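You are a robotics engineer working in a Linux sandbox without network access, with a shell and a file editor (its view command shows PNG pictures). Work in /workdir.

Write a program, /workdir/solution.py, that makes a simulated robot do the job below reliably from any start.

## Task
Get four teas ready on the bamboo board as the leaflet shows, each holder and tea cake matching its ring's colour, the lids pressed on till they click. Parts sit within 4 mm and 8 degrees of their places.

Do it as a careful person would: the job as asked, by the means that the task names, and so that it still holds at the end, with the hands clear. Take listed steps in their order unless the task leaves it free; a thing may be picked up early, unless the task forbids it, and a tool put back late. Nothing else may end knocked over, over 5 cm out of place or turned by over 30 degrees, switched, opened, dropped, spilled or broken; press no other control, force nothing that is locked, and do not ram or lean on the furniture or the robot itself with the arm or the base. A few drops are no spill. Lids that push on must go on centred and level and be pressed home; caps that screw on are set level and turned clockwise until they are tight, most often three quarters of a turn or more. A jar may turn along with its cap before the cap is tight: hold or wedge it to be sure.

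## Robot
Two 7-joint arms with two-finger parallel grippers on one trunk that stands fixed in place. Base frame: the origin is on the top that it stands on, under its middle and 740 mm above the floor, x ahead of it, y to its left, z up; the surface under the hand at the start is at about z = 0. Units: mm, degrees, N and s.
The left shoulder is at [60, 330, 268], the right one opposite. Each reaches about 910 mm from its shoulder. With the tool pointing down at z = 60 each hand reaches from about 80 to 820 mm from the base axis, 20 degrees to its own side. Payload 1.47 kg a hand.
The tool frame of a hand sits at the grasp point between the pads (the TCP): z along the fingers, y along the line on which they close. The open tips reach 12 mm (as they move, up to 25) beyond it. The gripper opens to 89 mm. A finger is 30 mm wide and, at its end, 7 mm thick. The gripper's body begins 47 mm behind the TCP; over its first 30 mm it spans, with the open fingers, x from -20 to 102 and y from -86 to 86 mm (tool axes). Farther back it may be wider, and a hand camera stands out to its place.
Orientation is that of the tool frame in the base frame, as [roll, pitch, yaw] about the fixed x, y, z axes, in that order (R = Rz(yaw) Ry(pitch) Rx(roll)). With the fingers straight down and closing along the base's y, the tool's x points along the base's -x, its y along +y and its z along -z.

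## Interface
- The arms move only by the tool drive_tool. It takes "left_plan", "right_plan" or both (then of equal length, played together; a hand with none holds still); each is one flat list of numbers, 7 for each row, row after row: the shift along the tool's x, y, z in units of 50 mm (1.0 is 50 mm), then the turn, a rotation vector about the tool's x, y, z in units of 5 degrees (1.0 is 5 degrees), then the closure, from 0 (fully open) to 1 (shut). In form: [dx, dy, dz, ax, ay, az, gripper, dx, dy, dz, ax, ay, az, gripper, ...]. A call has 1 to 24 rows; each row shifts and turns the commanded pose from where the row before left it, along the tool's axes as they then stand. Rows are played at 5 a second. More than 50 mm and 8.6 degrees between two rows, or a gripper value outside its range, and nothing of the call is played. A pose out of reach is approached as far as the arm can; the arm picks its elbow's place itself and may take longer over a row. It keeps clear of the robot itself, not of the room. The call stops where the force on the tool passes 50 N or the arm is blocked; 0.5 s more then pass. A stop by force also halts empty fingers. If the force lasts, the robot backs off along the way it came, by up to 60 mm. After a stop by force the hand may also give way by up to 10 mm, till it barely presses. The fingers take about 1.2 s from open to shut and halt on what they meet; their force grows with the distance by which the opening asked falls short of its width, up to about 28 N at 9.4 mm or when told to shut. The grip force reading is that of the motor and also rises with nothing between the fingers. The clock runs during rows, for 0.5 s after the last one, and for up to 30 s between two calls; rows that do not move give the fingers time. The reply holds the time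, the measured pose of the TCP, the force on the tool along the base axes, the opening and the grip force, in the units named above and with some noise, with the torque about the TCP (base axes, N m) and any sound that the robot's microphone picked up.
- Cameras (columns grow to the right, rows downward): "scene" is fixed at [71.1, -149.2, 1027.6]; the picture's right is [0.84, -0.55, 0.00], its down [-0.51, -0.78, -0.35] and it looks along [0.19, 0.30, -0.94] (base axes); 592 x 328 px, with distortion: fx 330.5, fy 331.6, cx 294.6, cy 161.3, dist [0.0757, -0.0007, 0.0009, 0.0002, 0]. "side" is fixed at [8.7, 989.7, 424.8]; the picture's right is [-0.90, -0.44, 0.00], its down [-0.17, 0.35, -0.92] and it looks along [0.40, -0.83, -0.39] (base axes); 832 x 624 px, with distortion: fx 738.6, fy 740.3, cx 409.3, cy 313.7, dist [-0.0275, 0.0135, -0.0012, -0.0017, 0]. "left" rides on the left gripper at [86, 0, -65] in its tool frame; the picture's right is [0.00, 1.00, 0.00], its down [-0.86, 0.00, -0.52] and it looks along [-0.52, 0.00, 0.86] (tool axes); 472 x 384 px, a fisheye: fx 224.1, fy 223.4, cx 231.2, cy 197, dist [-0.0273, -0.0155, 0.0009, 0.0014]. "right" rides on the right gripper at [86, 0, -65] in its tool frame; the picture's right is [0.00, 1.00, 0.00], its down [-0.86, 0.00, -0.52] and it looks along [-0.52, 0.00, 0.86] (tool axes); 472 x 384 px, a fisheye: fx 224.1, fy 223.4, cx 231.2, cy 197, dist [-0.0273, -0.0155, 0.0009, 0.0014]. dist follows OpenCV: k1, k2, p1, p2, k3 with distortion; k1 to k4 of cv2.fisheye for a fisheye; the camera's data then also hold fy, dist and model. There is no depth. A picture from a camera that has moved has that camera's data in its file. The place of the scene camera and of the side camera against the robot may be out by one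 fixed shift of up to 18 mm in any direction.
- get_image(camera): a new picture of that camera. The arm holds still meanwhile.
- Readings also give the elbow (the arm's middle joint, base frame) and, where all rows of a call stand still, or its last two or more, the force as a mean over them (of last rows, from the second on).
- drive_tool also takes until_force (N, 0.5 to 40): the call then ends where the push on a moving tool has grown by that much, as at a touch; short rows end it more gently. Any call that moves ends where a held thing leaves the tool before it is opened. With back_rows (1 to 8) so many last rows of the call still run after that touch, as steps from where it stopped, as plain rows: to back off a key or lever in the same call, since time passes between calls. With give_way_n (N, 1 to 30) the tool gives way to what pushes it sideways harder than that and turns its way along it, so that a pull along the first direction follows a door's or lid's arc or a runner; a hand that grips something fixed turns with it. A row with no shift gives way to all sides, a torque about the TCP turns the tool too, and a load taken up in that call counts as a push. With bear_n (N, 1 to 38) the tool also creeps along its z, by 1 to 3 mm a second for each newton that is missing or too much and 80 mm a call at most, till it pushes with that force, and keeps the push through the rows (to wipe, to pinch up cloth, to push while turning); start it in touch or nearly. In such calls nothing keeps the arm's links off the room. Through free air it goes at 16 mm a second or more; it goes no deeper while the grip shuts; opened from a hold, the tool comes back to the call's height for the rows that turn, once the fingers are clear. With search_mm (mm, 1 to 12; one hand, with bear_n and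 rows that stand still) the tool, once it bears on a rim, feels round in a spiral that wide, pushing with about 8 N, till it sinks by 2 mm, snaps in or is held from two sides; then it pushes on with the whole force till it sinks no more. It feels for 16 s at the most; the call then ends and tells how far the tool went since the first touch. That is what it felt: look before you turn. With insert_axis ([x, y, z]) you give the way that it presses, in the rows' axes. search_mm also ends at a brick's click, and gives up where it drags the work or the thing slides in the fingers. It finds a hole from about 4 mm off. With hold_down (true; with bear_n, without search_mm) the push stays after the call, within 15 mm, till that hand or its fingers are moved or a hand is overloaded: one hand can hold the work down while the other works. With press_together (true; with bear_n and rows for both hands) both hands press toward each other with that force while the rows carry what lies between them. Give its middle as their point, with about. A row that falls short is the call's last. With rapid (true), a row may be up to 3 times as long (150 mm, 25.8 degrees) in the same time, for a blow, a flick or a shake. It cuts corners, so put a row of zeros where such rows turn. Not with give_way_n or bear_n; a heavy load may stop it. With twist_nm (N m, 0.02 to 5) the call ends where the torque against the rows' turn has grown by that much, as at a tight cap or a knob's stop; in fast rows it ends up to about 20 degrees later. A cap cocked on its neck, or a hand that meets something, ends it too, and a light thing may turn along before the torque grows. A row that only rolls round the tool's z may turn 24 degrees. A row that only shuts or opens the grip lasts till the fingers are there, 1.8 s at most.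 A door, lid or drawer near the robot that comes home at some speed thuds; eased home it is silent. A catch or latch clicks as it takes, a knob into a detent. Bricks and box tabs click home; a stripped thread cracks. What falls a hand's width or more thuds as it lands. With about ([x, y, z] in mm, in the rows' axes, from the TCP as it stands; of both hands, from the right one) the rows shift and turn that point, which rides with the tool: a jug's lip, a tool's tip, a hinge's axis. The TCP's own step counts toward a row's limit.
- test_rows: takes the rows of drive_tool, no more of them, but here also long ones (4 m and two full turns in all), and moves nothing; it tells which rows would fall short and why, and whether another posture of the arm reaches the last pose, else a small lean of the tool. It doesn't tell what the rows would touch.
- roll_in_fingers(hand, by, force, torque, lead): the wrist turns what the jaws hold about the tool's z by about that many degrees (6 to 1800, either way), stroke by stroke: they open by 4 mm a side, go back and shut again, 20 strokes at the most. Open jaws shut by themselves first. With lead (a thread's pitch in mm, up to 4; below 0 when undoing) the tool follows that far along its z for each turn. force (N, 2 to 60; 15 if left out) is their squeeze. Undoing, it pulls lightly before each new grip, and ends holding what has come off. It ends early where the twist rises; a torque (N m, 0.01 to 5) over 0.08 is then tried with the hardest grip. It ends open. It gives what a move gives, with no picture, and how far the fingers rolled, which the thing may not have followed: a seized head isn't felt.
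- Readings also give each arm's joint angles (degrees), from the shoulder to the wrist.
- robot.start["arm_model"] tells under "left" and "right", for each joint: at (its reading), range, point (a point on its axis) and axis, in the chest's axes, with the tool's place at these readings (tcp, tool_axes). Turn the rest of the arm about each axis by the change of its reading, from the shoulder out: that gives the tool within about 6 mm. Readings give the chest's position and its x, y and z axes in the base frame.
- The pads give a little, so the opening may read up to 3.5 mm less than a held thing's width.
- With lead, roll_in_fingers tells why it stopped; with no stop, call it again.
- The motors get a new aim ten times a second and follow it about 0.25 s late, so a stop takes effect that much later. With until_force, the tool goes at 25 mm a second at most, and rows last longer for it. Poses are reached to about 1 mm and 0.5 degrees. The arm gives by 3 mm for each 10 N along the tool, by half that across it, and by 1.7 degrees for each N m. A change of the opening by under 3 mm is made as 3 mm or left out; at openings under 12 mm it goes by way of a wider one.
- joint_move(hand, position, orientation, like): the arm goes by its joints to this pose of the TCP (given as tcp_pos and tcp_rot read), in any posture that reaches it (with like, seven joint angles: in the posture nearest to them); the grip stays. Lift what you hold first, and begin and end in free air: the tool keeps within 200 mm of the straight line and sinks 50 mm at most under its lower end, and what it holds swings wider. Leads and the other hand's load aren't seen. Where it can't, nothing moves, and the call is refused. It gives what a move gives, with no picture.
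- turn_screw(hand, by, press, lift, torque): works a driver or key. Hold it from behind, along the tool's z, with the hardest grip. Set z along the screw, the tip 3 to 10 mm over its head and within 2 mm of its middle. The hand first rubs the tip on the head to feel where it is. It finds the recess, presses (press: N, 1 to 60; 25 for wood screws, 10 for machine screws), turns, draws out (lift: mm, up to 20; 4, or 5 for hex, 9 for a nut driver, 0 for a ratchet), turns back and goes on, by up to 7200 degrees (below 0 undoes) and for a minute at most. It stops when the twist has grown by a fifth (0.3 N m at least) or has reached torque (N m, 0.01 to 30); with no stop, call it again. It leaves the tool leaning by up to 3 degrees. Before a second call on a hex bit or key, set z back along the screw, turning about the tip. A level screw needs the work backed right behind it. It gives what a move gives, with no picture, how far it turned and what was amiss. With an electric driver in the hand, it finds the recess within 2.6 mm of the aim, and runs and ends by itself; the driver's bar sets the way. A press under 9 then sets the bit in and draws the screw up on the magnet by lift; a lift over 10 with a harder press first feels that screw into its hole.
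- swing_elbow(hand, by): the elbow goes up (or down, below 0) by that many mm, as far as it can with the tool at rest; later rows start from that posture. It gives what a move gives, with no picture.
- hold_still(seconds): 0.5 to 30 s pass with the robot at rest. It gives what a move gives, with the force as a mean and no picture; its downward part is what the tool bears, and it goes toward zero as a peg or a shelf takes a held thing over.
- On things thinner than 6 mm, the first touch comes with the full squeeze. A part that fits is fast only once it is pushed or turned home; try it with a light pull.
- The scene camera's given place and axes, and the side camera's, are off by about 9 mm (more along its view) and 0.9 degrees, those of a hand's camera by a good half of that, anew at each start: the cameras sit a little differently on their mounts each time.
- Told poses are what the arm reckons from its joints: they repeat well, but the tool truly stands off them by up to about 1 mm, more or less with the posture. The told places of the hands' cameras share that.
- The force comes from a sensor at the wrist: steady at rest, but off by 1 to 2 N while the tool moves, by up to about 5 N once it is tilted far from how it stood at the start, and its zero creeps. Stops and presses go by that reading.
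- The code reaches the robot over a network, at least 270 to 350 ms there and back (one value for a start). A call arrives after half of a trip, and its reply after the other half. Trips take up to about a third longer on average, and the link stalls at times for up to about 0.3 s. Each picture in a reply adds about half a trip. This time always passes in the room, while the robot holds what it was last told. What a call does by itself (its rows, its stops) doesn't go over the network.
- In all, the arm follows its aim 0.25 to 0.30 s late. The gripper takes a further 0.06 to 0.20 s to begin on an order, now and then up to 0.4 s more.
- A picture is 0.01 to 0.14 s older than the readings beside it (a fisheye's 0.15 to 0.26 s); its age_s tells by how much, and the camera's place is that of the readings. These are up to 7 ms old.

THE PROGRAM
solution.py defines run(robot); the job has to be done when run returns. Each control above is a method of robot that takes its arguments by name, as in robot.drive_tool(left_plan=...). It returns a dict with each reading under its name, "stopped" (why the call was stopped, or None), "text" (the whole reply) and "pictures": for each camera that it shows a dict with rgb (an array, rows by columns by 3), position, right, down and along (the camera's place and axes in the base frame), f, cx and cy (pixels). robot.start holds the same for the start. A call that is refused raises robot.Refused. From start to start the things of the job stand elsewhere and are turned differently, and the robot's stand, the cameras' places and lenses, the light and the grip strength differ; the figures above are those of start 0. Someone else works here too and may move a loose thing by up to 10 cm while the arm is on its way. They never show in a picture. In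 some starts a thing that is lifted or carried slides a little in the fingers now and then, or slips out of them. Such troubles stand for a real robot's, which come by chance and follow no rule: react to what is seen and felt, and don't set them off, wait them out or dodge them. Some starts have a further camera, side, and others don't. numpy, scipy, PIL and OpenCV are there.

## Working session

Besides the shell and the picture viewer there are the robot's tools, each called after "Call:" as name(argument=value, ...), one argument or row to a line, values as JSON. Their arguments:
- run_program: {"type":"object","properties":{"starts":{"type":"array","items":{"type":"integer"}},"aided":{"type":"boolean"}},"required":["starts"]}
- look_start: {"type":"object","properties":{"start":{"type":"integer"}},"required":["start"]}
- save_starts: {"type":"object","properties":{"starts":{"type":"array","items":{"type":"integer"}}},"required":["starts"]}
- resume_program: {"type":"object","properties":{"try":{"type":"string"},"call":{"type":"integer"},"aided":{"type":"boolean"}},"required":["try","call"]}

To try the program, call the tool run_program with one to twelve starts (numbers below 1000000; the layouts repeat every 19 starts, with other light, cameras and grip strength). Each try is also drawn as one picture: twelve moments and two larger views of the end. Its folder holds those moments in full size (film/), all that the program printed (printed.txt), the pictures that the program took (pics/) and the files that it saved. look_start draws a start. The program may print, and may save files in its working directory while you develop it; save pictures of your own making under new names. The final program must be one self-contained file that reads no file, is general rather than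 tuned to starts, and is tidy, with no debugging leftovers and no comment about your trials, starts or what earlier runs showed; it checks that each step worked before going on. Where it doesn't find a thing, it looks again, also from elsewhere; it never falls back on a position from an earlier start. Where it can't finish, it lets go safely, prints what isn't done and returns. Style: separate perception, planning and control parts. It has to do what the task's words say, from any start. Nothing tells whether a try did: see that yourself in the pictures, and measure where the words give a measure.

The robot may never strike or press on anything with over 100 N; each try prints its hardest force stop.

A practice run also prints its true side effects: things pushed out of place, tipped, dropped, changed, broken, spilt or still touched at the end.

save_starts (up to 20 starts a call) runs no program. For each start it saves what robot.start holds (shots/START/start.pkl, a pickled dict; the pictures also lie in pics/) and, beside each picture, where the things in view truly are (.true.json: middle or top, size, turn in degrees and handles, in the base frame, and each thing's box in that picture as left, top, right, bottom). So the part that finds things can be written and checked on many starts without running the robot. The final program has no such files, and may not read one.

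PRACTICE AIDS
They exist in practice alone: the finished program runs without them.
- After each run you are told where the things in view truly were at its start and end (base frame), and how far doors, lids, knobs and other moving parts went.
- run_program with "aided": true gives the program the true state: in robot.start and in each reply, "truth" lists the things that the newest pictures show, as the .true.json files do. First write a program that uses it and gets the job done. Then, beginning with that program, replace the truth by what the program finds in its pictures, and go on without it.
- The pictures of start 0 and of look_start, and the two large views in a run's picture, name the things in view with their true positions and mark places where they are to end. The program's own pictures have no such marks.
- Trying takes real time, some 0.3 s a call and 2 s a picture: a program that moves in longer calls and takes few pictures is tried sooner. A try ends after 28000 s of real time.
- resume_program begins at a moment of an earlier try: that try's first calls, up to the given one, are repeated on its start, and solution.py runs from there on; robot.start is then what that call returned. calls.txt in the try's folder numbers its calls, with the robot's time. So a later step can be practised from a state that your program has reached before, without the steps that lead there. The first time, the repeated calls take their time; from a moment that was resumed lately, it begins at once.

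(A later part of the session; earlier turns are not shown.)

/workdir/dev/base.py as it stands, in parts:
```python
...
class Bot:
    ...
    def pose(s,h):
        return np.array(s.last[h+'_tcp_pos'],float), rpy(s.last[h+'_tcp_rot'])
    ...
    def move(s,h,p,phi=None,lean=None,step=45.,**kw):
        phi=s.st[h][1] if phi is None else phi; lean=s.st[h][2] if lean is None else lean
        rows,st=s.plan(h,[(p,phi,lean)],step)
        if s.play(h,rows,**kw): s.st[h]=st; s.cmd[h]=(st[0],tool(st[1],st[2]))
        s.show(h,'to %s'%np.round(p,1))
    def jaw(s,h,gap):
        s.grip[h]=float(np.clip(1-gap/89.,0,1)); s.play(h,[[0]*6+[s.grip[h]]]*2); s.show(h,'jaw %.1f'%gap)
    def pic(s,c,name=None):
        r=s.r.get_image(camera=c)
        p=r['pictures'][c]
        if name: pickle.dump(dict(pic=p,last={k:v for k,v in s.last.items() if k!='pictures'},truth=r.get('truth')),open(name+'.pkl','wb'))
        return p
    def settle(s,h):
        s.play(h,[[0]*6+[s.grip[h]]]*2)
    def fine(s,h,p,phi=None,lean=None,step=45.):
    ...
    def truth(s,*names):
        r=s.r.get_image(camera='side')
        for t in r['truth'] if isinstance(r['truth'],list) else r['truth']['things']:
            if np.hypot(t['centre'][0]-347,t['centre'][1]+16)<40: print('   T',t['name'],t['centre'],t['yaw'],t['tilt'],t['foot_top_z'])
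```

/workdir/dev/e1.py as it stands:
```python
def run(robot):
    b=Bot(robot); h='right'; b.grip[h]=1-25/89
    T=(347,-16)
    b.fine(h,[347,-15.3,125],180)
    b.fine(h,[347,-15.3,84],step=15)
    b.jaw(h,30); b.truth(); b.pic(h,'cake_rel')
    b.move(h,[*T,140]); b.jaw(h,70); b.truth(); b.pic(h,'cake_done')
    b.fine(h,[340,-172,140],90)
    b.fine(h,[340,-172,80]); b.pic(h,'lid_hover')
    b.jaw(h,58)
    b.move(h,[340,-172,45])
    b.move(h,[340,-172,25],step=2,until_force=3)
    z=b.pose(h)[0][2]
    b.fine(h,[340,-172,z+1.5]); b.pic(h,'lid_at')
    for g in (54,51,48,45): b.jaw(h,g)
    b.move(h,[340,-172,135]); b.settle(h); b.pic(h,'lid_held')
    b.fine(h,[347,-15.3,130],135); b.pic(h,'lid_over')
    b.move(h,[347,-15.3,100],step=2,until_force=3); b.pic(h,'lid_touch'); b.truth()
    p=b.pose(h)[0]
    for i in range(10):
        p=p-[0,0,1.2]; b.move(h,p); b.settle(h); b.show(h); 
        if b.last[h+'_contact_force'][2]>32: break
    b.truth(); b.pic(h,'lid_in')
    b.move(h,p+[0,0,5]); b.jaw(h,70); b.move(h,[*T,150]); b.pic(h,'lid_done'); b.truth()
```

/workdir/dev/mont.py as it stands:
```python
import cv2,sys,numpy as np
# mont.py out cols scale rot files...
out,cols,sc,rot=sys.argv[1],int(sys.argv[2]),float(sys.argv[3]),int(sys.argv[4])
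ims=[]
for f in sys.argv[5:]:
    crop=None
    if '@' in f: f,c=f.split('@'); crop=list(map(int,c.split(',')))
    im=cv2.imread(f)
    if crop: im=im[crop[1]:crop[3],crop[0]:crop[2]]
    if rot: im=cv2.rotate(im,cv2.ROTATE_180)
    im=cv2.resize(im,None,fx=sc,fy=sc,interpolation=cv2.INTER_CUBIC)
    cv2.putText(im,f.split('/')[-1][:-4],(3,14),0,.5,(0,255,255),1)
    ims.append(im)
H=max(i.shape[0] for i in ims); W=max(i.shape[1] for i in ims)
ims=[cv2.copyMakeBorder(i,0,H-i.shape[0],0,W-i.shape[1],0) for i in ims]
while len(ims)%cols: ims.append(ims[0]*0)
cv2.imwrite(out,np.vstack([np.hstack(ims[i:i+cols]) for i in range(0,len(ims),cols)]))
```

Call:
resume_program(
  try="006_start2",
  call=67,
  aided=true,
)

```text
start 2: the program ran to its end; ended at 178 s after 61 calls; force stops 0; side effects: none; picture: runs/007_start2/film.png
truly, at the start (base frame, mm): bamboo cup board middle [295.0, 40.0, 9.0], turned -90.0 degrees; blue cup holder middle [107.0, 144.0, 21.0], turned 136.0 degrees; white guest cup middle [452.0, 415.0, 41.0], turned -130.0 degrees; blue tea cake middle [380.0, -260.0, 14.0], turned 0.0 degrees; green cup holder middle [224.0, 365.0, 25.0], turned 97.0 degrees; white guest cup middle [452.0, 265.0, 41.0], turned -50.0 degrees; green tea cake middle [300.0, -260.0, 14.0], turned 0.0 degrees; yellow cup holder middle [231.0, -180.0, 25.0], turned 75.0 degrees; white guest cup middle [452.0, -185.0, 41.0], turned -130.0 degrees; yellow tea cake middle [300.0, 340.0, 14.0], turned 0.0 degrees; red cup holder middle [231.0, -340.0, 25.0], turned -75.0 degrees; white guest cup middle [452.0, -335.0, 41.0], turned -50.0 degrees; red tea cake middle [380.0, 340.0, 14.0], turned 0.0 degrees; white cup lid middle [340.0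, 428.0, 13.0], turned 0.0 degrees; white cup lid middle [340.0, 252.0, 13.0], turned 0.0 degrees; white cup lid middle [340.0, -172.0, 13.0], turned 0.0 degrees
truly, at the end (base frame, mm): bamboo cup board middle [295.0, 40.0, 9.0], turned -90.0 degrees; blue cup holder middle [107.0, 144.0, 21.0], turned 136.0 degrees; white guest cup middle [452.0, 415.0, 41.0], turned -130.0 degrees; blue tea cake middle [344.0, -9.0, 50.0], turned 44.0 degrees; green cup holder middle [224.0, 365.0, 25.0], turned 97.0 degrees; white guest cup middle [452.0, 265.0, 41.0], turned -50.0 degrees; green tea cake middle [300.0, -260.0, 14.0], turned 0.0 degrees; yellow cup holder middle [342.0, -27.0, 36.0], turned -113.0 degrees; white guest cup middle [343.0, 2.0, 71.0], turned -153.0 degrees; yellow tea cake middle [300.0, 340.0, 14.0], turned 0.0 degrees; red cup holder middle [231.0, -340.0, 25.0], turned -75.0 degrees; white guest cup middle [452.0, -335.0, 41.0], turned -50.0 degrees; red tea cake middle [380.0, 340.0, 14.0], turned 0.0 degrees; white cup lid middle [340.0, 428.0, 13.0], turned 0.0 degrees; white cup lid middle [340.0, 252.0, 13.0], turned 0.0 degrees; white cup lid middle [408.0, -111.0, 23.0], turned 11.0 degrees
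9, 0.5] M [-0.06, 0.0, 0.0] gap 52.4 24.3 J [15, 1, 33, 135, 0, 44, -87] t 160.1 
to [346.9 -15.9 120.8] right [346.8, -15.3, 121.4] [180.0, -0.1, 135.1] F [0.2, 0.8, 1.0] M [-0.02, 0.04, 0.0] gap 52.4 24.7 J [15, 1, 33, 135, 0, 44, -87] t 161.2 
 right [346.7, -15.5, 121.0] [180.0, 0.0, 135.1] F [0.1, 0.3, 0.2] M [0.0, 0.0, 0.0] gap 52.4 24.8 J [15, 1, 33, 135, -1, 44, -87] t 162.4 
to [346.9 -15.9 119.6] right [346.6, -15.2, 120.3] [180.0, -0.1, 135.1] F [0.1, 0.5, 1.2] M [0.01, 0.02, -0.01] gap 52.4 24.5 J [15, 1, 33, 135, -1, 44, -87] t 163.5 
 right [346.6, -15.4, 120.0] [180.0, 0.0, 135.1] F [0.0, 0.9, 0.4] M [-0.1, -0.02, -0.01] gap 52.4 24.1 J [15, 1, 33, 135, -1, 44, -87] t 164.8 
to [346.9 -15.9 118.4] right [346.6, -15.3, 119.4] [180.0, -0.1, 135.1] F [-0.1, 0.6, 1.0] M [-0.01, -0.03, 0.0] gap 52.4 25.1 J [15, 1, 33, 135, -1, 44, -87] t 165.9 
 right [346.5, -15.4, 119.0] [180.0, 0.0, 135.1] F [0.1, 0.6, 0.2] M [-0.07, 0.01, -0.01] gap 52.4 24.2 J [15, 1, 33, 135, -1, 44, -87] t 167.2 
to [346.9 -15.9 117.2] right [346.5, -15.2, 117.2] [180.0, -0.1, 135.1] F [0.1, 1.5, 1.2] M [-0.13, 0.01, 0.0] gap 52.4 24.3 J [15, 1, 33, 136, -1, 43, -87] t 168.2 
 right [346.6, -15.0, 117.1] [180.0, 0.0, 135.1] F [-0.1, 0.8, 0.1] M [-0.11, -0.02, 0.0] gap 52.4 24.7 J [15, 1, 33, 136, -1, 43, -87] t 169.6 
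to [346.9 -15.9 116. ] right [346.7, -15.1, 116.3] [180.0, -0.1, 135.1] F [-0.4, 0.7, 1.2] M [-0.03, -0.07, -0.01] gap 52.4 24.6 J [15, 2, 33, 136, -1, 43, -87] t 170.6 
 right [346.5, -15.3, 116.0] [180.0, 0.0, 135.1] F [-0.4, 0.2, 0.6] M [-0.01, -0.07, 0.0] gap 52.4 24.3 J [15, 2, 33, 136, -1, 43, -87] t 171.9 
   T blue tea cake [341.0, 12.0, 49.0] 13.0 86 [30.0, 69.0]
   T yellow cup holder [339.0, -13.0, 46.0] -122.0 40 [-4.0, 96.0]
   T white cup lid [347.0, -15.0, 97.0] 45.0 1 [87.0, 107.0]
to [346.9 -15.9 121. ] right [346.4, -15.4, 121.0] [180.0, 0.0, 135.1] F [-0.4, 0.7, 0.2] M [-0.08, -0.07, -0.01] gap 52.4 24.7 J [15, 1, 33, 135, -1, 44, -87] t 174.0 
jaw 70.0 right [346.4, -15.4, 120.8] [180.0, 0.0, 135.1] F [-0.4, 0.5, -0.1] M [-0.06, -0.07, -0.01] gap 69.9 0.2 J [15, 1, 33, 135, -1, 44, -87] t 175.7 
to [347 -16 150] right [346.3, -15.9, 150.0] [180.0, 0.0, 135.1] F [0.0, 0.5, -0.7] M [-0.07, -0.02, 0.0] gap 69.9 0.0 J [15, -3, 32, 134, 2, 49, -89] t 176.8 
   T blue tea cake [344.0, -9.0, 50.0] 44.0 50 [30.0, 71.0]
   T yellow cup holder [342.0, -27.0, 36.0] -113.0 12 [4.0, 68.0]
   T white guest cup [343.0, 2.0, 71.0] -153.0 50 [13.0, 128.0]
```

```bash
cd /workdir; head -26 runs/007_start2/printed.txt | sed -e 's/ M \[[^]]*\]//' -e 's/ J \[[^]]*\]//' | cut -c1-170; P=runs/007_start2/pics; python3 dev/mont.py pics/v.png 4 1.15 1 $(ls $P/*right.png | sed 's/$/@36,80,436,384/')
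```

```text
fine(2) [347.  -15.3 125. ] right [346.8, -16.3, 125.8] [-180.0, 0.0, -179.9] F [-0.3, 0.4, 0.0] gap 26.8 18.1 t 109.0 
fine(1) [347.  -15.3  84. ] right [347.2, -15.6, 84.5] [-180.0, 0.0, -179.9] F [0.1, 0.4, 0.4] gap 26.8 17.6 t 112.3 
jaw 30.0 right [346.9, -15.1, 84.6] [-180.0, 0.0, -179.9] F [-0.2, 0.4, 0.6] gap 28.9 0.0 t 113.8 
   T blue tea cake [347.0, -11.0, 28.0] 49.0 0 [18.0, 37.0]
   T yellow cup holder [347.0, -26.0, 29.0] -90.0 0 [8.0, 50.0]
   T white guest cup [347.0, -14.0, 49.0] -127.0 0 [12.0, 86.0]
to [347 -16 140] right [346.5, -16.3, 139.9] [-180.0, 0.0, -179.9] F [-0.2, 0.8, -0.3] gap 28.9 0.1 t 116.2 
jaw 70.0 right [346.9, -16.1, 139.9] [-180.0, 0.0, -179.9] F [-0.3, 0.4, -0.1] gap 69.5 0.1 t 118.2 
   T blue tea cake [343.0, -16.0, 47.0] 59.0 36 [28.0, 66.0]
   T yellow cup holder [347.0, -26.0, 29.0] -90.0 0 [8.0, 50.0]
   T white guest cup [337.0, -16.0, 69.0] -116.0 36 [11.0, 127.0]
fine(0) [ 340. -172.  140.] right [339.9, -172.2, 140.0] [179.8, -0.2, 90.3] F [0.2, 0.4, 0.1] gap 69.5 0.1 t 123.0 
fine(0) [ 340. -172.   80.] right [340.3, -171.7, 80.5] [-179.9, -0.1, 89.9] F [-0.4, 0.4, 0.1] gap 69.5 0.1 t 124.6 
jaw 58.0 right [340.4, -171.7, 80.6] [-179.9, -0.1, 89.9] F [-0.3, 0.2, 0.3] gap 57.6 0.1 t 126.8 
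to [ 340 -172   45] right [340.6, -171.4, 45.3] [-179.8, -0.1, 89.9] F [0.5, 0.6, 0.0] gap 57.6 0.1 t 128.1 
STOP stopped in row 9 (right hand): the force on the tool changed by as much as was asked; the commanded pose now lies on the row's line, as far along as the tool got
to [ 340 -172   25] right [340.8, -171.5, 31.3] [-179.9, -0.1, 89.9] F [-0.1, 0.5, 0.6] gap 58.0 0.0 t 130.8 
fine(0) [ 340.  -172.    32.8] right [339.5, -172.4, 32.7] [-179.9, -0.1, 89.9] F [0.3, 0.1, 0.0] gap 57.6 0.0 t 132.2 
jaw 54.0 right [339.5, -172.3, 32.6] [179.8, 0.3, 89.9] F [-0.2, 0.4, 0.4] gap 53.6 0.1 t 134.1 
jaw 51.0 right [339.6, -172.2, 32.8] [179.9, 0.3, 89.9] F [-0.7, 0.0, 1.0] gap 52.4 20.7 t 135.3 
jaw 48.0 right [339.6, -172.2, 32.8] [179.9, 0.3, 89.9] F [-0.1, 0.5, 0.3] gap 52.4 23.9 t 136.6 
jaw 45.0 right [339.6, -172.2, 32.8] [179.9, 0.3, 89.9] F [0.0, 0.2, 0.4] gap 52.4 24.2 t 137.9 
to [ 340 -172  135] right [338.2, -172.0, 135.1] [179.9, 0.0, 90.0] F [0.3, 0.3, -0.2] gap 52.4 24.0 t 139.4 
fine(1) [347.  -15.3 130. ] right [347.0, -15.5, 129.9] [180.0, 0.0, 135.1] F [-0.1, 0.2, 0.0] gap 52.4 24.4 t 145.2 
STOP stopped in row 4 (right hand): the force on the tool changed by as much as was asked; the commanded pose now lies on the row's line, as far along as the tool got
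to [347.  -15.3 100. ] right [346.9, -15.9, 128.0] [-179.9, 0.0, 135.1] F [-0.3, 0.4, 0.2] gap 52.4 24.6 t 147.2 
```

View /workdir/pics/v.png

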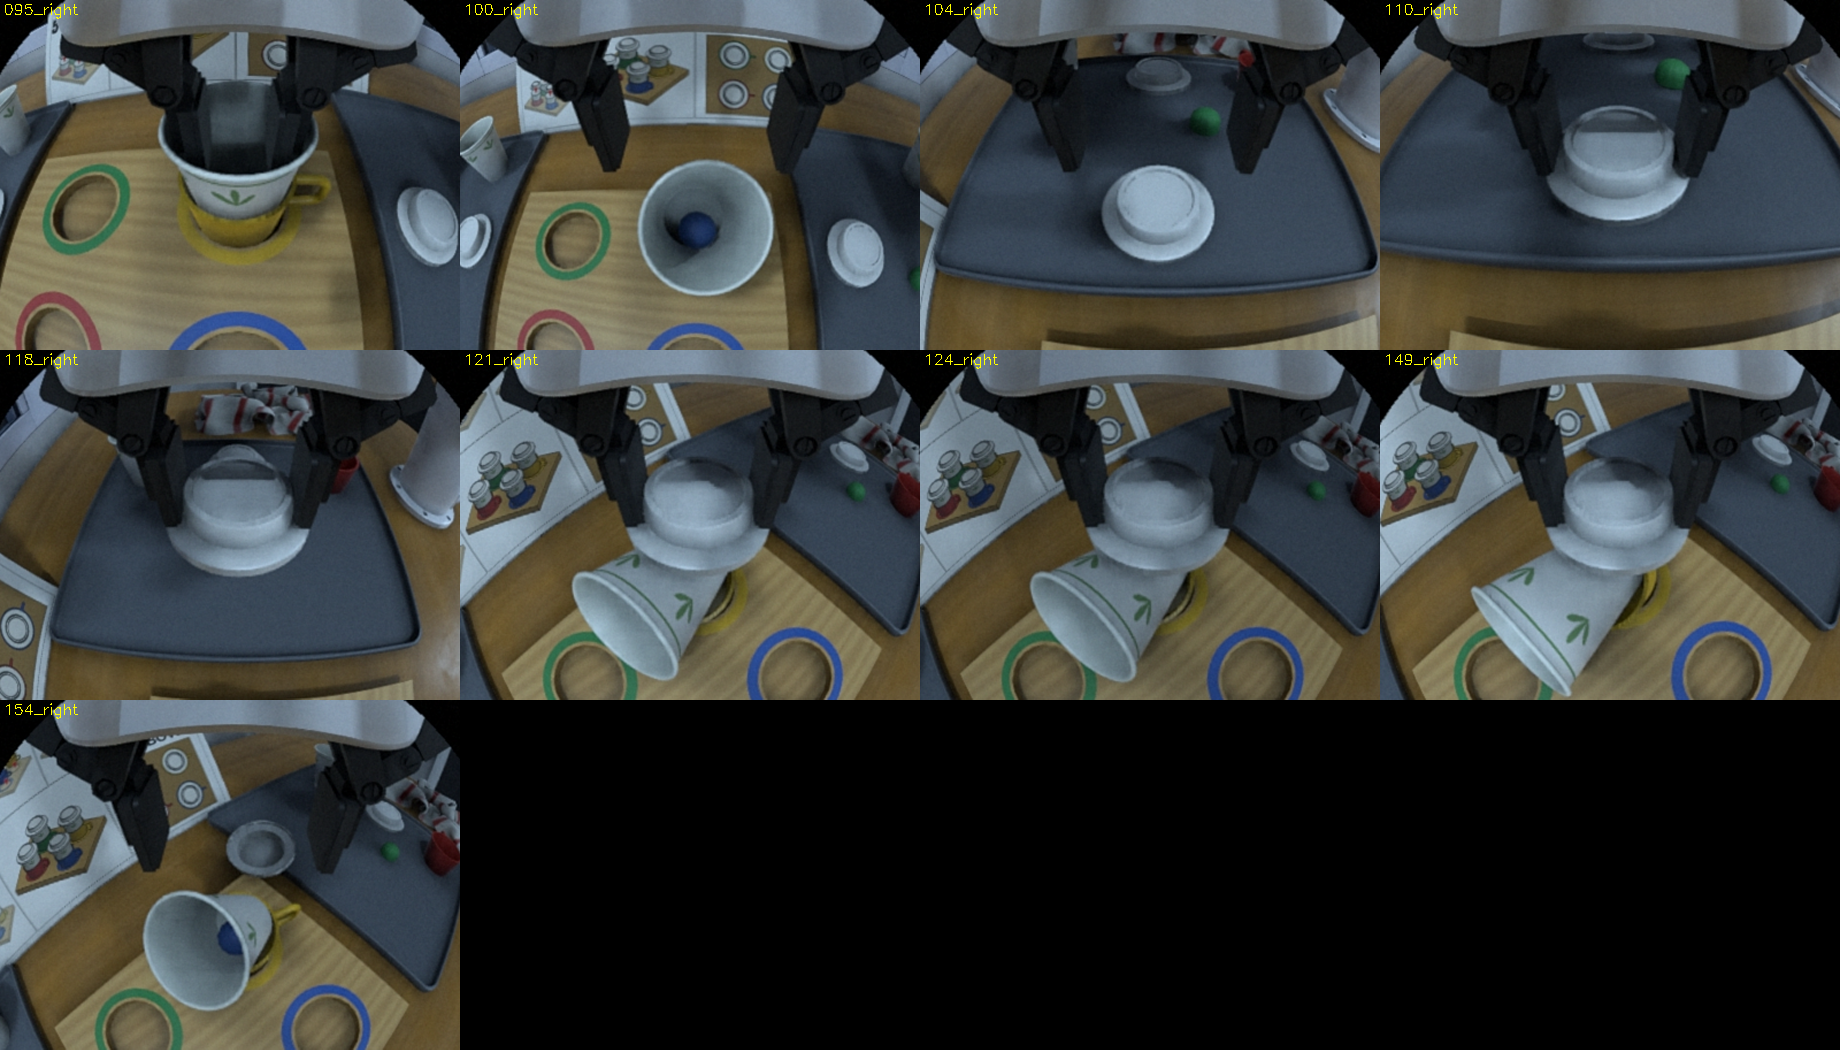

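```bash
cd /workdir; python3 - <<'E'
s=open('dev/e1.py').read()
s=s.replace("""    b.fine(h,[347,-15.3,125],180)
    b.fine(h,[347,-15.3,84],step=15)
    b.jaw(h,30); b.truth(); b.pic(h,'cake_rel')
    b.move(h,[*T,140]); b.jaw(h,70); b.truth(); b.pic(h,'cake_done')
""","""    b.fine(h,[347,-15.3,125],135)
    b.fine(h,[347,-15.3,81],step=15); b.truth()
    b.jaw(h,28.5); b.truth(); b.pic(h,'cake_rel'); b.jaw(h,14)
    b.move(h,[*T,140]); b.jaw(h,70); b.truth()
    b.fine(h,[347+61,-16-61,125]); b.pic(h,'cake_done')
""").replace("for g in (54,51,48,45)","for g in (54,45)")
open('dev/e1.py','w').write(s)
E
cat dev/base.py dev/e1.py > solution.py
```

```text
(no output)
```

Call:
resume_program(
  try="006_start2",
  call=67,
  aided=true,
)

```text
start 2: the program ran to its end; ended at 180 s after 61 calls; force stops 0; side effects: none; picture: runs/008_start2/film.png
truly, at the start (base frame, mm): bamboo cup board middle [295.0, 40.0, 9.0], turned -90.0 degrees; blue cup holder middle [107.0, 144.0, 21.0], turned 136.0 degrees; white guest cup middle [452.0, 415.0, 41.0], turned -130.0 degrees; blue tea cake middle [380.0, -260.0, 14.0], turned 0.0 degrees; green cup holder middle [224.0, 365.0, 25.0], turned 97.0 degrees; white guest cup middle [452.0, 265.0, 41.0], turned -50.0 degrees; green tea cake middle [300.0, -260.0, 14.0], turned 0.0 degrees; yellow cup holder middle [231.0, -180.0, 25.0], turned 75.0 degrees; white guest cup middle [452.0, -185.0, 41.0], turned -130.0 degrees; yellow tea cake middle [300.0, 340.0, 14.0], turned 0.0 degrees; red cup holder middle [231.0, -340.0, 25.0], turned -75.0 degrees; white guest cup middle [452.0, -335.0, 41.0], turned -50.0 degrees; red tea cake middle [380.0, 340.0, 14.0], turned 0.0 degrees; white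 cup lid middle [340.0, 428.0, 13.0], turned 0.0 degrees; white cup lid middle [340.0, 252.0, 13.0], turned 0.0 degrees; white cup lid middle [340.0, -172.0, 13.0], turned 0.0 degrees
truly, at the end (base frame, mm): bamboo cup board middle [295.0, 41.0, 9.0], turned -90.0 degrees; blue cup holder middle [107.0, 144.0, 21.0], turned 136.0 degrees; white guest cup middle [452.0, 415.0, 41.0], turned -130.0 degrees; green cup holder middle [224.0, 365.0, 25.0], turned 97.0 degrees; white guest cup middle [452.0, 265.0, 41.0], turned -50.0 degrees; green tea cake middle [300.0, -260.0, 14.0], turned 0.0 degrees; yellow cup holder middle [348.0, -26.0, 29.0], turned -90.0 degrees; white guest cup middle [349.0, -14.0, 49.0], turned -126.0 degrees; yellow tea cake middle [300.0, 340.0, 14.0], turned 0.0 degrees; red cup holder middle [231.0, -340.0, 25.0], turned -75.0 degrees; white guest cup middle [452.0, -335.0, 41.0], turned -50.0 degrees; red tea cake middle [380.0, 340.0, 14.0], turned 0.0 degrees; white cup lid middle [340.0, 428.0, 13.0], turned 0.0 degrees; white cup lid middle [340.0, 252.0, 13.0], turned 0.0 degrees; white cup lid middle [349.0, -14.0, 91.0], turned 45.0 degrees; white cup lid middle [340.0, -348.0, 13.0], turned 0.0 degrees
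.5 J [18, 2, 30, 136, -2, 42, -86] t 160.9 
to [346.8 -14.1 105. ] right [347.9, -13.5, 111.4] [179.6, 0.2, 135.1] F [-0.3, 0.4, 11.3] M [-0.08, 0.04, -0.01] gap 52.4 24.3 J [18, 2, 30, 136, -2, 42, -86] t 162.1 
 right [348.0, -12.9, 111.3] [179.6, 0.3, 135.1] F [-0.7, 0.0, 13.1] M [-0.15, -0.04, -0.01] gap 52.4 24.5 J [18, 2, 30, 136, -2, 42, -86] t 163.4 
to [346.8 -14.1 103.8] right [348.5, -12.8, 111.3] [179.6, 0.2, 135.1] F [-0.7, 0.3, 13.5] M [-0.15, 0.05, -0.02] gap 52.4 24.5 J [18, 2, 30, 136, -2, 42, -86] t 164.4 
 right [347.9, -13.2, 110.6] [179.6, 0.2, 135.1] F [-0.9, 0.5, 13.6] M [-0.17, 0.01, -0.01] gap 52.4 24.3 J [18, 2, 30, 136, -2, 42, -86] t 165.7 {'heard': 'snap'}
to [346.8 -14.1 102.6] right [348.2, -13.0, 110.5] [179.7, 0.2, 135.1] F [-1.8, -0.4, 15.8] M [-0.17, 0.1, -0.01] gap 52.4 24.3 J [18, 3, 30, 136, -2, 42, -86] t 166.8 
 right [348.3, -13.0, 110.5] [179.7, 0.2, 135.1] F [-1.9, -0.4, 15.9] M [-0.18, 0.06, -0.01] gap 52.4 24.1 J [18, 3, 29, 136, -2, 42, -86] t 168.1 
to [346.8 -14.1 101.4] right [348.2, -13.0, 110.5] [179.7, 0.2, 135.1] F [-1.8, -0.4, 17.2] M [-0.2, 0.05, -0.01] gap 52.4 24.1 J [18, 3, 30, 136, -2, 42, -86] t 169.1 
 right [348.2, -13.0, 110.4] [179.6, 0.2, 135.1] F [-1.5, -0.3, 17.4] M [-0.22, 0.09, -0.01] gap 52.4 24.0 J [18, 3, 30, 136, -2, 42, -86] t 170.4 
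to [346.8 -14.1 100.2] right [348.3, -12.9, 110.4] [179.7, 0.3, 135.1] F [-2.0, -0.8, 19.8] M [-0.24, 0.1, -0.01] gap 52.4 24.7 J [18, 3, 30, 136, -2, 42, -86] t 171.5 
 right [348.4, -12.9, 110.4] [179.7, 0.3, 135.1] F [-1.8, -0.8, 19.2] M [-0.23, 0.13, -0.01] gap 52.4 24.4 J [18, 3, 30, 136, -2, 42, -86] t 172.8 
   T yellow cup holder [348.0, -26.0, 29.0] -90.0 0 [8.0, 50.0]
   T white guest cup [350.0, -13.0, 48.0] -126.0 0 [11.0, 85.0]
   T white cup lid [350.0, -13.0, 90.0] 45.0 0 [81.0, 99.0]
to [346.8 -14.1 105.2] right [347.7, -13.2, 110.7] [179.5, 0.3, 135.1] F [1.0, 1.0, 9.9] M [-0.15, -0.08, 0.0] gap 52.4 24.0 J [18, 2, 30, 136, -2, 42, -86] t 174.9 
jaw 70.0 right [347.3, -13.8, 111.1] [179.6, 0.3, 135.1] F [0.1, 0.5, 0.0] M [-0.06, 0.0, -0.01] gap 69.9 0.0 J [18, 2, 30, 136, -2, 42, -86] t 177.7 
to [347 -16 150] right [346.5, -16.9, 150.0] [179.9, 0.2, 135.1] F [0.6, 0.3, -0.1] M [-0.05, 0.08, -0.02] gap 69.9 0.0 J [18, -3, 29, 134, 2, 49, -89] t 178.7 
   T yellow cup holder [348.0, -26.0, 29.0] -90.0 0 [8.0, 50.0]
   T white guest cup [349.0, -14.0, 49.0] -126.0 0 [12.0, 86.0]
   T white cup lid [349.0, -14.0, 91.0] 45.0 0 [82.0, 100.0]
```

```bash
cd /workdir; cat runs/008_start2/printed.txt | sed -e 's/ M \[[^]]*\]//' -e 's/ J \[[^]]*\]//' -e 's/^to [^]]*\]//' | grep -v holder | cut -c1-190 | head -48; P=runs/008_start2/pics; python3 dev/mont.py pics/v.png 4 1.15 1 $(ls $P/*right.png | sed -n '1,2p;6,9p' | sed 's/$/@36,40,436,344/')
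```

```text
fine(2) [347.  -15.3 125. ] right [347.1, -15.8, 124.5] [-180.0, 0.0, 134.9] F [0.2, 0.7, 0.0] gap 26.8 17.6 t 108.1 
fine(0) [347.  -15.3  81. ] right [346.9, -15.7, 80.9] [-180.0, 0.0, 135.0] F [0.2, 0.4, -0.3] gap 26.8 17.8 t 110.0 
   T blue tea cake [347.0, -15.0, 62.0] 0.0 0 [52.0, 72.0]
   T white guest cup [347.0, -15.0, 49.0] -126.0 0 [12.0, 86.0]
jaw 28.5 right [347.0, -15.7, 81.0] [-180.0, 0.0, 135.0] F [0.1, 0.5, -0.2] gap 27.6 0.0 t 112.3 
   T blue tea cake [343.0, -20.0, 28.0] 9.0 0 [18.0, 37.0]
   T white guest cup [347.0, -15.0, 49.0] -126.0 0 [12.0, 86.0]
jaw 14.0 right [347.0, -15.7, 80.9] [-180.0, 0.0, 135.0] F [0.3, 0.5, -0.1] gap 14.1 0.1 t 115.1 
 right [346.6, -15.5, 140.3] [179.9, 0.0, 134.9] F [0.1, 0.6, 0.1] gap 14.1 0.1 t 116.4 
jaw 70.0 right [346.5, -15.7, 140.0] [180.0, 0.0, 134.9] F [-0.2, 0.4, -0.1] gap 70.5 0.1 t 118.4 
   T white guest cup [347.0, -15.0, 49.0] -126.0 0 [12.0, 86.0]
fine(0) [408. -77. 125.] right [408.1, -76.7, 125.1] [180.0, 0.0, 134.9] F [0.2, 0.3, -0.4] gap 70.5 0.1 t 120.6 
fine(0) [ 340. -172.  140.] right [340.1, -172.0, 139.7] [179.8, 0.0, 90.0] F [-0.3, 0.3, 0.3] gap 70.5 0.0 t 123.7 
fine(0) [ 340. -172.   80.] right [340.1, -171.6, 79.9] [179.8, 0.0, 90.0] F [-0.1, 0.2, -0.2] gap 70.5 0.0 t 125.3 
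jaw 58.0 right [340.2, -171.6, 80.0] [179.8, 0.0, 90.0] F [0.1, 0.3, -0.3] gap 58.3 0.0 t 127.6 
 right [340.5, -172.1, 44.5] [179.9, 0.0, 90.0] F [0.0, 0.4, 0.2] gap 58.3 0.1 t 128.7 
STOP stopped in row 9 (right hand): the force on the tool changed by as much as was asked; the commanded pose now lies on the row's line, as far along as the tool got
 right [340.7, -172.1, 32.5] [-180.0, 0.0, 90.0] F [-0.7, 0.3, 2.8] gap 52.8 9.2 t 131.3 
fine(1) [ 340. -172.   34.] right [339.5, -171.5, 33.6] [179.9, 0.0, 90.0] F [0.3, 0.6, 0.1] gap 59.3 0.0 t 134.3 
jaw 54.0 right [339.5, -171.6, 33.6] [179.9, 0.0, 90.0] F [0.1, 0.6, 0.2] gap 54.3 0.0 t 136.3 
jaw 45.0 right [339.5, -171.5, 33.7] [179.9, 0.0, 90.0] F [0.2, 0.6, 0.2] gap 52.4 24.0 t 138.6 
 right [339.3, -171.2, 134.5] [179.9, 0.1, 89.9] F [-0.1, 0.4, -0.4] gap 52.4 23.6 t 140.2 
fine(0) [347.  -15.3 130. ] right [346.5, -14.8, 130.0] [179.7, 0.3, 135.0] F [0.1, 0.3, -0.3] gap 52.4 24.3 t 144.5 
STOP stopped in row 11 (right hand): the force on the tool changed by as much as was asked; the commanded pose now lies on the row's line, as far along as the tool got
 right [346.8, -14.1, 112.2] [-179.9, 0.1, 135.0] F [-0.2, 0.6, 1.5] gap 52.4 24.8 t 148.1 
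   T white guest cup [348.0, -15.0, 49.0] -126.0 0 [12.0, 86.0]
   T white cup lid [348.0, -14.0, 92.0] 45.0 0 [83.0, 101.0]
 right [346.2, -14.3, 112.3] [180.0, 0.2, 135.0] F [0.4, 0.9, 2.7] gap 52.4 24.6 t 150.3 
 right [346.0, -14.5, 112.3] [180.0, 0.1, 135.0] F [0.2, 0.8, 3.1] gap 52.4 24.6 t 151.5 
 right [346.4, -14.5, 112.1] [-179.9, 0.1, 135.0] F [-0.7, 0.3, 4.9] gap 52.4 24.4 t 152.6 
 right [346.5, -14.2, 112.1] [180.0, 0.2, 135.0] F [-0.5, 0.3, 4.8] gap 52.4 24.3 t 153.9 
 right [347.0, -14.0, 112.1] [-179.9, 0.2, 135.0] F [-0.7, 0.0, 6.7] gap 52.4 24.8 t 155.0 
 right [347.0, -14.1, 112.1] [179.8, 0.2, 135.1] F [0.1, 0.1, 6.5] gap 52.4 24.3 t 156.3 
 right [347.3, -14.2, 111.9] [179.8, 0.1, 135.1] F [-0.3, 0.5, 8.1] gap 52.4 23.8 t 157.3 
 right [347.4, -13.9, 111.9] [179.8, 0.2, 135.1] F [0.1, 0.2, 8.1] gap 52.4 23.8 t 158.6 
 right [348.0, -13.7, 111.5] [179.8, 0.1, 135.1] F [-0.8, -0.1, 9.8] gap 52.4 24.6 t 159.7 
 right [347.6, -13.4, 111.5] [179.7, 0.2, 135.1] F [-0.3, 0.4, 9.8] gap 52.4 24.5 t 160.9 
 right [347.9, -13.5, 111.4] [179.6, 0.2, 135.1] F [-0.3, 0.4, 11.3] gap 52.4 24.3 t 162.1 
 right [348.0, -12.9, 111.3] [179.6, 0.3, 135.1] F [-0.7, 0.0, 13.1] gap 52.4 24.5 t 163.4 
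 right [348.5, -12.8, 111.3] [179.6, 0.2, 135.1] F [-0.7, 0.3, 13.5] gap 52.4 24.5 t 164.4 
 right [347.9, -13.2, 110.6] [179.6, 0.2, 135.1] F [-0.9, 0.5, 13.6] gap 52.4 24.3 t 165.7 {'heard': 'snap'}
 right [348.2, -13.0, 110.5] [179.7, 0.2, 135.1] F [-1.8, -0.4, 15.8] gap 52.4 24.3 t 166.8 
 right [348.3, -13.0, 110.5] [179.7, 0.2, 135.1] F [-1.9, -0.4, 15.9] gap 52.4 24.1 t 168.1 
 right [348.2, -13.0, 110.5] [179.7, 0.2, 135.1] F [-1.8, -0.4, 17.2] gap 52.4 24.1 t 169.1 
 right [348.2, -13.0, 110.4] [179.6, 0.2, 135.1] F [-1.5, -0.3, 17.4] gap 52.4 24.0 t 170.4 
 right [348.3, -12.9, 110.4] [179.7, 0.3, 135.1] F [-2.0, -0.8, 19.8] gap 52.4 24.7 t 171.5 
 right [348.4, -12.9, 110.4] [179.7, 0.3, 135.1] F [-1.8, -0.8, 19.2] gap 52.4 24.4 t 172.8 
   T white guest cup [350.0, -13.0, 48.0] -126.0 0 [11.0, 85.0]
```

View /workdir/pics/v.png

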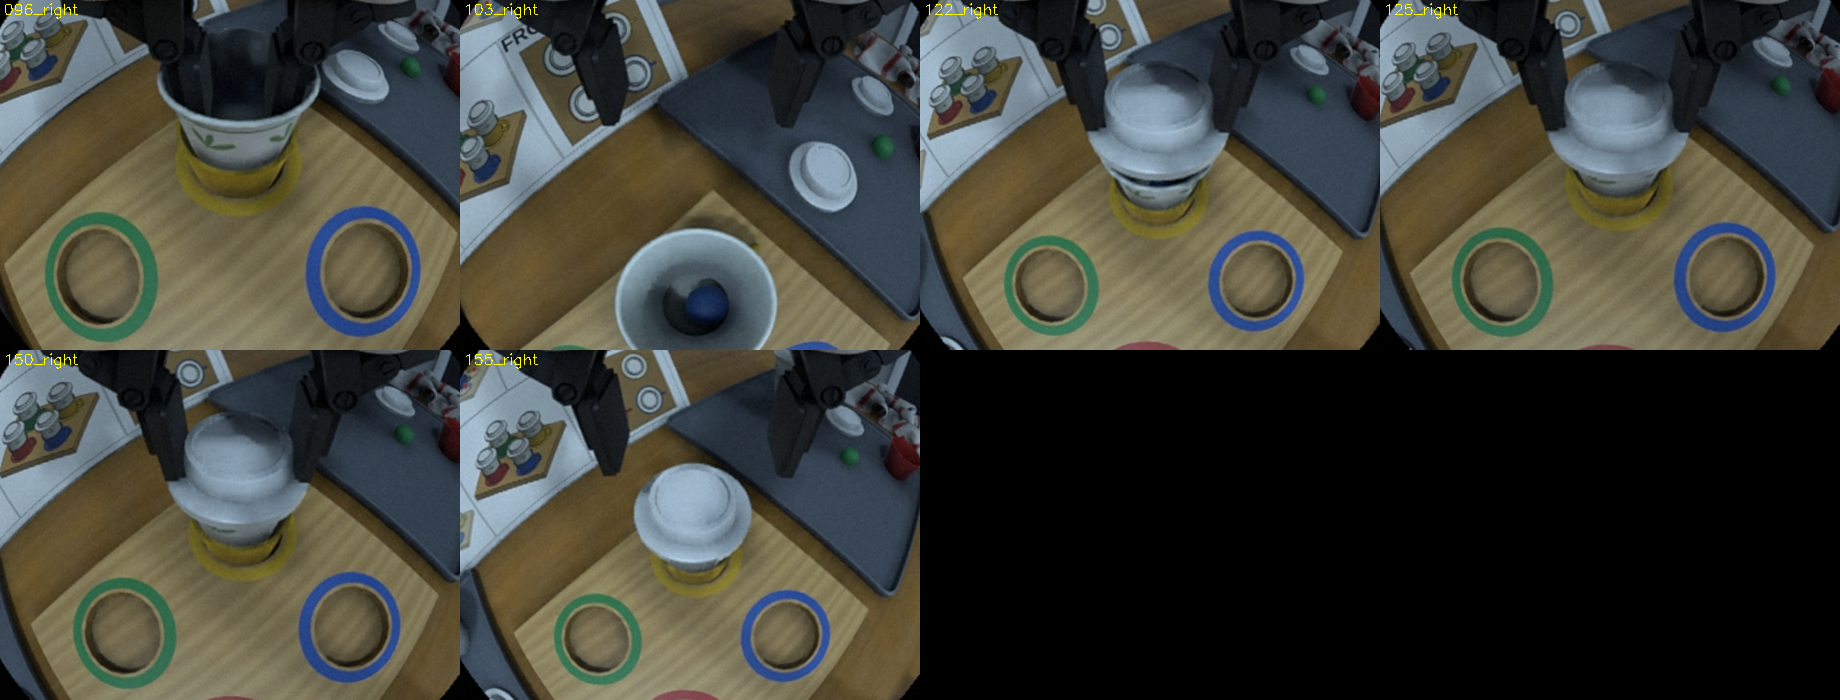

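```bash
cd /workdir; cat > dev/e1.py <<'E'
def run(robot):
    b=Bot(robot); h='right'
    b.show=lambda *a:None
    def cake(pic=False):
        r=robot.get_image(camera='right') if pic else b.last
        T=r['truth'] if isinstance(r['truth'],list) else r['truth']['things']
        return [t for t in T if t['name']=='green tea cake'][0]
    b.move('left',[330,560,300],-90,0)
    b.move(h,[295,-260,120],0,0); b.jaw(h,42); cake(True)
    for tip,sq,op,H in [(4,25,28.5,34),(4,25,33,34),(4,25,45,34),(1.5,25,28.5,34),(1.5,25,33,34),(7,25,28.5,34),(7,25,33,34),(4,25,28.5,25),(9,25,28.5,30)]:
        res=[]
        for k in range(5):
            c=cake()
            if c['tilt']>5: print('tilted',c); return
            x,y=c['centre'][:2]
            b.move(h,[x,y,60]); b.move(h,[x,y,4+tip+24.8]); b.jaw(h,sq); g=b.last[h+'_finger_gap']
            b.move(h,[295,-260,4+tip+24.8+H]); b.settle(h); c0=cake()
            b.jaw(h,op); b.jaw(h,42); c1=cake()
            res.append((c1['centre'][0]-c0['centre'][0],c1['centre'][1]-c0['centre'][1],c1['yaw']-c0['yaw'],c0['tilt'],g))
        print(tip,sq,op,H,' '.join('(%d,%d y%d t%d g%.1f)'%r for r in res))
E
cat dev/base.py dev/e1.py > solution.py
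```

```text
(no output)
```

Call:
run_program(
  starts=[2],
  aided=true,
)

```text
start 2: the program ran to its end; ended at 439 s after 319 calls; force stops 0; side effects: none; picture: runs/009_start2/film.png
truly, at the start (base frame, mm): bamboo cup board middle [295.0, 40.0, 9.0], turned -90.0 degrees; blue cup holder middle [107.0, 144.0, 21.0], turned 136.0 degrees; white guest cup middle [452.0, 415.0, 41.0], turned -130.0 degrees; blue tea cake middle [380.0, -260.0, 14.0], turned 0.0 degrees; green cup holder middle [224.0, 365.0, 25.0], turned 97.0 degrees; white guest cup middle [452.0, 265.0, 41.0], turned -50.0 degrees; green tea cake middle [300.0, -260.0, 14.0], turned 0.0 degrees; yellow cup holder middle [231.0, -180.0, 25.0], turned 75.0 degrees; white guest cup middle [452.0, -185.0, 41.0], turned -130.0 degrees; yellow tea cake middle [300.0, 340.0, 14.0], turned 0.0 degrees; red cup holder middle [231.0, -340.0, 25.0], turned -75.0 degrees; white guest cup middle [452.0, -335.0, 41.0], turned -50.0 degrees; red tea cake middle [380.0, 340.0, 14.0], turned 0.0 degrees; white cup lid middle [340.0, 428.0, 13.0], turned 0.0 degrees; white cup lid middle [340.0, 252.0, 13.0], turned 0.0 degrees; white cup lid middle [340.0, -172.0, 13.0], turned 0.0 degrees
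truly, at the end (base frame, mm): bamboo cup board middle [295.0, 40.0, 9.0], turned -90.0 degrees; blue cup holder middle [107.0, 144.0, 21.0], turned 136.0 degrees; white guest cup middle [452.0, 415.0, 41.0], turned -130.0 degrees; blue tea cake middle [380.0, -260.0, 14.0], turned 0.0 degrees; green cup holder middle [224.0, 365.0, 25.0], turned 97.0 degrees; white guest cup middle [452.0, 265.0, 41.0], turned -50.0 degrees; green tea cake middle [294.0, -260.0, 14.0], turned 0.0 degrees; yellow cup holder middle [231.0, -180.0, 25.0], turned 75.0 degrees; white guest cup middle [452.0, -185.0, 41.0], turned -130.0 degrees; yellow tea cake middle [300.0, 340.0, 14.0], turned 0.0 degrees; red cup holder middle [231.0, -340.0, 25.0], turned -75.0 degrees; white guest cup middle [452.0, -335.0, 41.0], turned -50.0 degrees; red tea cake middle [380.0, 340.0, 14.0], turned 0.0 degrees; white cup lid middle [340.0, 428.0, 13.0], turned 0.0 degrees; white cup lid middle [340.0, 252.0, 13.0], turned 0.0 degrees; white cup lid middle [340.0, -172.0, 13.0], turned 0.0 degrees
4 25 28.5 34 (0,0 y0 t0 g26.4) (0,0 y0 t0 g26.4) (0,0 y0 t0 g26.4) (0,0 y0 t0 g26.4) (0,0 y0 t0 g26.4)
4 25 33 34 (0,0 y0 t0 g26.4) (-1,0 y0 t0 g26.4) (0,0 y-1 t0 g26.4) (0,0 y0 t0 g26.4) (0,0 y0 t0 g26.4)
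4 25 45 34 (0,0 y0 t0 g26.4) (0,0 y0 t0 g26.4) (0,0 y0 t0 g26.4) (0,0 y0 t0 g26.4) (0,0 y-1 t0 g26.4)
1.5 25 28.5 34 (1,0 y4 t0 g26.4) (1,0 y-6 t0 g26.4) (0,0 y6 t0 g26.4) (0,0 y-6 t0 g26.4) (0,0 y6 t0 g26.4)
1.5 25 33 34 (0,0 y-6 t0 g26.4) (0,0 y6 t0 g26.4) (0,0 y-6 t0 g26.4) (0,0 y6 t0 g26.4) (-2,3 y-4 t0 g26.4)
7 25 28.5 34 (0,0 y1 t0 g26.4) (1,-1 y-3 t0 g26.4) (0,0 y5 t0 g26.4) (0,0 y-6 t0 g26.4) (0,1 y6 t0 g26.4)
7 25 33 34 (0,0 y-6 t0 g26.4) (0,0 y6 t0 g26.4) (0,0 y-6 t0 g26.4) (1,0 y6 t0 g26.4) (0,0 y-5 t0 g26.4)
4 25 28.5 25 (0,0 y5 t0 g26.4) (0,0 y-4 t0 g26.4) (0,0 y4 t0 g26.4) (0,0 y-4 t0 g26.4) (1,1 y5 t0 g26.4)
9 25 28.5 30 (0,0 y0 t0 g25.6) (0,0 y0 t0 g25.3) (0,0 y0 t0 g25.3) (0,0 y0 t0 g25.3) (0,0 y0 t0 g24.9)
```

```bash
cd /workdir; sed -n 67,84p runs/008_start2/calls.txt | tr '\n' ';'; cat > dev/e1.py <<'E'
def run(robot):
    b=Bot(robot); h='right'; b.grip[h]=1-14/89
    def T(pic=False):
        r=robot.get_image(camera='right') if pic else b.last
        T=r['truth'] if isinstance(r['truth'],list) else r['truth']['things']
        print('    ',[(t['name'][-6:],t['centre'],t['tilt']) for t in T if np.hypot(t['centre'][0]-347,t['centre'][1]+16)<40])
    b.fine(h,[347+61,-16-61,125],135); T(True)
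    b.fine(h,[345,-17.5,125],135); b.jaw(h,0)
    b.fine(h,[345,-17.5,70]); T()
    b.move(h,[345,-17.5,55],step=1.5,until_force=2.5); T()
    p=b.pose(h)[0]-[0,0,1.5]
    b.move(h,p); T()
    b.move(h,p+[2,2.5,0],step=1); T()
    b.move(h,p+[4,5,0],step=1); T()
    b.move(h,p+[4,5,6],step=2); T()
    b.move(h,[347,-15,130]); T()
E
cat dev/base.py dev/e1.py > solution.py
```

```text
67 102.1 s drive_tool;68 103.6 s drive_tool;69 105.0 s drive_tool;70 106.6 s drive_tool;71 108.1 s drive_tool;72 110.0 s drive_tool;73 110.3 s get_image;74 112.3 s drive_tool;75 112.6 s get_image;76 113.2 s get_image;77 115.1 s drive_tool;78 116.4 s drive_tool;79 118.4 s drive_tool;80 118.8 s get_image;81 120.6 s drive_tool;82 121.0 s get_image;83 123.7 s drive_tool;84 125.3 s drive_tool;
```

Call:
resume_program(
  try="008_start2",
  call=81,
  aided=true,
)

```text
start 2: the program ran to its end; ended at 140 s after 12 calls; force stops 0; side effects: none; picture: runs/010_start2/film.png
truly, at the start (base frame, mm): bamboo cup board middle [295.0, 40.0, 9.0], turned -90.0 degrees; blue cup holder middle [107.0, 144.0, 21.0], turned 136.0 degrees; white guest cup middle [452.0, 415.0, 41.0], turned -130.0 degrees; blue tea cake middle [380.0, -260.0, 14.0], turned 0.0 degrees; green cup holder middle [224.0, 365.0, 25.0], turned 97.0 degrees; white guest cup middle [452.0, 265.0, 41.0], turned -50.0 degrees; green tea cake middle [300.0, -260.0, 14.0], turned 0.0 degrees; yellow cup holder middle [231.0, -180.0, 25.0], turned 75.0 degrees; white guest cup middle [452.0, -185.0, 41.0], turned -130.0 degrees; yellow tea cake middle [300.0, 340.0, 14.0], turned 0.0 degrees; red cup holder middle [231.0, -340.0, 25.0], turned -75.0 degrees; white guest cup middle [452.0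, -335.0, 41.0], turned -50.0 degrees; red tea cake middle [380.0, 340.0, 14.0], turned 0.0 degrees; white cup lid middle [340.0, 428.0, 13.0], turned 0.0 degrees; white cup lid middle [340.0, 252.0, 13.0], turned 0.0 degrees; white cup lid middle [340.0, -172.0, 13.0], turned 0.0 degrees
truly, at the end (base frame, mm): bamboo cup board middle [295.0, 40.0, 9.0], turned -90.0 degrees; blue cup holder middle [107.0, 144.0, 21.0], turned 136.0 degrees; white guest cup middle [452.0, 415.0, 41.0], turned -130.0 degrees; blue tea cake middle [347.0, -15.0, 28.0], turned 9.0 degrees; green cup holder middle [224.0, 365.0, 25.0], turned 97.0 degrees; white guest cup middle [452.0, 265.0, 41.0], turned -50.0 degrees; green tea cake middle [300.0, -260.0, 14.0], turned 0.0 degrees; yellow cup holder middle [348.0, -26.0, 29.0], turned -90.0 degrees; white guest cup middle [349.0, -13.0, 49.0], turned -126.0 degrees; yellow tea cake middle [300.0, 340.0, 14.0], turned 0.0 degrees; red cup holder middle [231.0, -340.0, 25.0], turned -75.0 degrees; white guest cup middle [452.0, -335.0, 41.0], turned -50.0 degrees; red tea cake middle [380.0, 340.0, 14.0], turned 0.0 degrees; white cup lid middle [340.0, 428.0, 13.0], turned 0.0 degrees; white cup lid middle [340.0, 252.0, 13.0], turned 0.0 degrees; white cup lid middle [340.0, -172.0, 13.0], turned 0.0 degrees
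'st cup', [347.0, -15.0, 49.0], 0)]
fine(0) [345.  -17.5 125. ] right [345.1, -17.8, 124.6] [-180.0, 0.0, 134.9] F [0.3, 0.2, -0.1] M [-0.01, 0.03, 0.0] gap 14.1 0.2 J [21, 0, 27, 136, 0, 44, -87] t 126.3 
jaw 0.0 right [345.3, -17.9, 124.6] [-180.0, 0.0, 134.9] F [0.3, 0.4, -0.2] M [-0.05, 0.04, 0.0] gap 0.0 20.2 J [21, 0, 27, 136, 0, 44, -87] t 127.8 
fine(0) [345.  -17.5  70. ] right [344.8, -17.7, 69.5] [-180.0, 0.0, 134.9] F [0.1, 0.0, 0.0] M [0.01, 0.01, -0.01] gap 0.0 19.9 J [21, 8, 26, 138, -6, 35, -83] t 129.5 
     [('a cake', [343.0, -20.0, 28.0], 0), ('holder', [347.0, -26.0, 29.0], 0), ('st cup', [347.0, -15.0, 49.0], 0)]
STOP stopped in row 8 (right hand): the force on the tool changed by as much as was asked; the commanded pose now lies on the row's line, as far along as the tool got
to [345.  -17.5  55. ] right [344.9, -17.5, 60.9] [-180.0, 0.0, 134.9] F [0.1, 0.6, 1.0] M [-0.09, 0.01, 0.0] gap 0.0 19.8 J [22, 9, 26, 138, -7, 34, -82] t 132.0 
     [('a cake', [343.0, -20.0, 27.0], 0), ('holder', [347.0, -26.0, 29.0], 0), ('st cup', [347.0, -15.0, 49.0], 0)]
to [344.9 -17.5  59.4] right [345.0, -17.4, 60.8] [-180.0, 0.0, 134.9] F [0.1, 0.6, 2.6] M [-0.14, 0.05, 0.0] gap 0.0 20.1 J [22, 9, 26, 138, -7, 34, -82] t 133.1 
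     [('a cake', [343.0, -20.0, 27.0], 0), ('holder', [347.0, -26.0, 29.0], 0), ('st cup', [347.0, -15.0, 49.0], 0)]
to [346.9 -15.   59.4] right [346.9, -15.1, 60.8] [-180.0, 0.0, 134.9] F [-0.7, -0.4, 2.7] M [-0.13, -0.02, -0.01] gap 0.0 20.2 J [22, 10, 26, 138, -7, 34, -82] t 134.8 
     [('a cake', [345.0, -17.0, 27.0], 0), ('holder', [348.0, -26.0, 29.0], 0), ('st cup', [349.0, -13.0, 49.0], 0)]
to [348.9 -12.5  59.4] right [348.9, -12.5, 60.7] [-179.9, 0.0, 135.0] F [-1.3, -0.2, 3.3] M [-0.08, 0.0, 0.01] gap 0.0 19.6 J [22, 10, 26, 137, -8, 34, -82] t 136.5 
     [('a cake', [347.0, -15.0, 27.0], 0), ('holder', [348.0, -26.0, 29.0], 0), ('st cup', [349.0, -13.0, 49.0], 0)]
to [348.9 -12.5  65.4] right [348.8, -13.0, 64.7] [180.0, 0.0, 134.9] F [0.0, 0.7, -0.5] M [-0.09, -0.01, 0.0] gap 0.0 20.1 J [22, 10, 26, 137, -7, 35, -82] t 138.1 
     [('a cake', [347.0, -15.0, 28.0], 0), ('holder', [348.0, -26.0, 29.0], 0), ('st cup', [349.0, -13.0, 49.0], 0)]
to [347 -15 130] right [346.5, -15.3, 129.8] [179.9, 0.0, 134.9] F [0.0, 0.0, -0.2] M [0.0, -0.01, 0.0] gap 0.0 19.9 J [20, 0, 27, 135, 0, 45, -87] t 139.4 
     [('a cake', [347.0, -15.0, 28.0], 0), ('holder', [348.0, -26.0, 29.0], 0), ('st cup', [349.0, -13.0, 49.0], 0)]
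```

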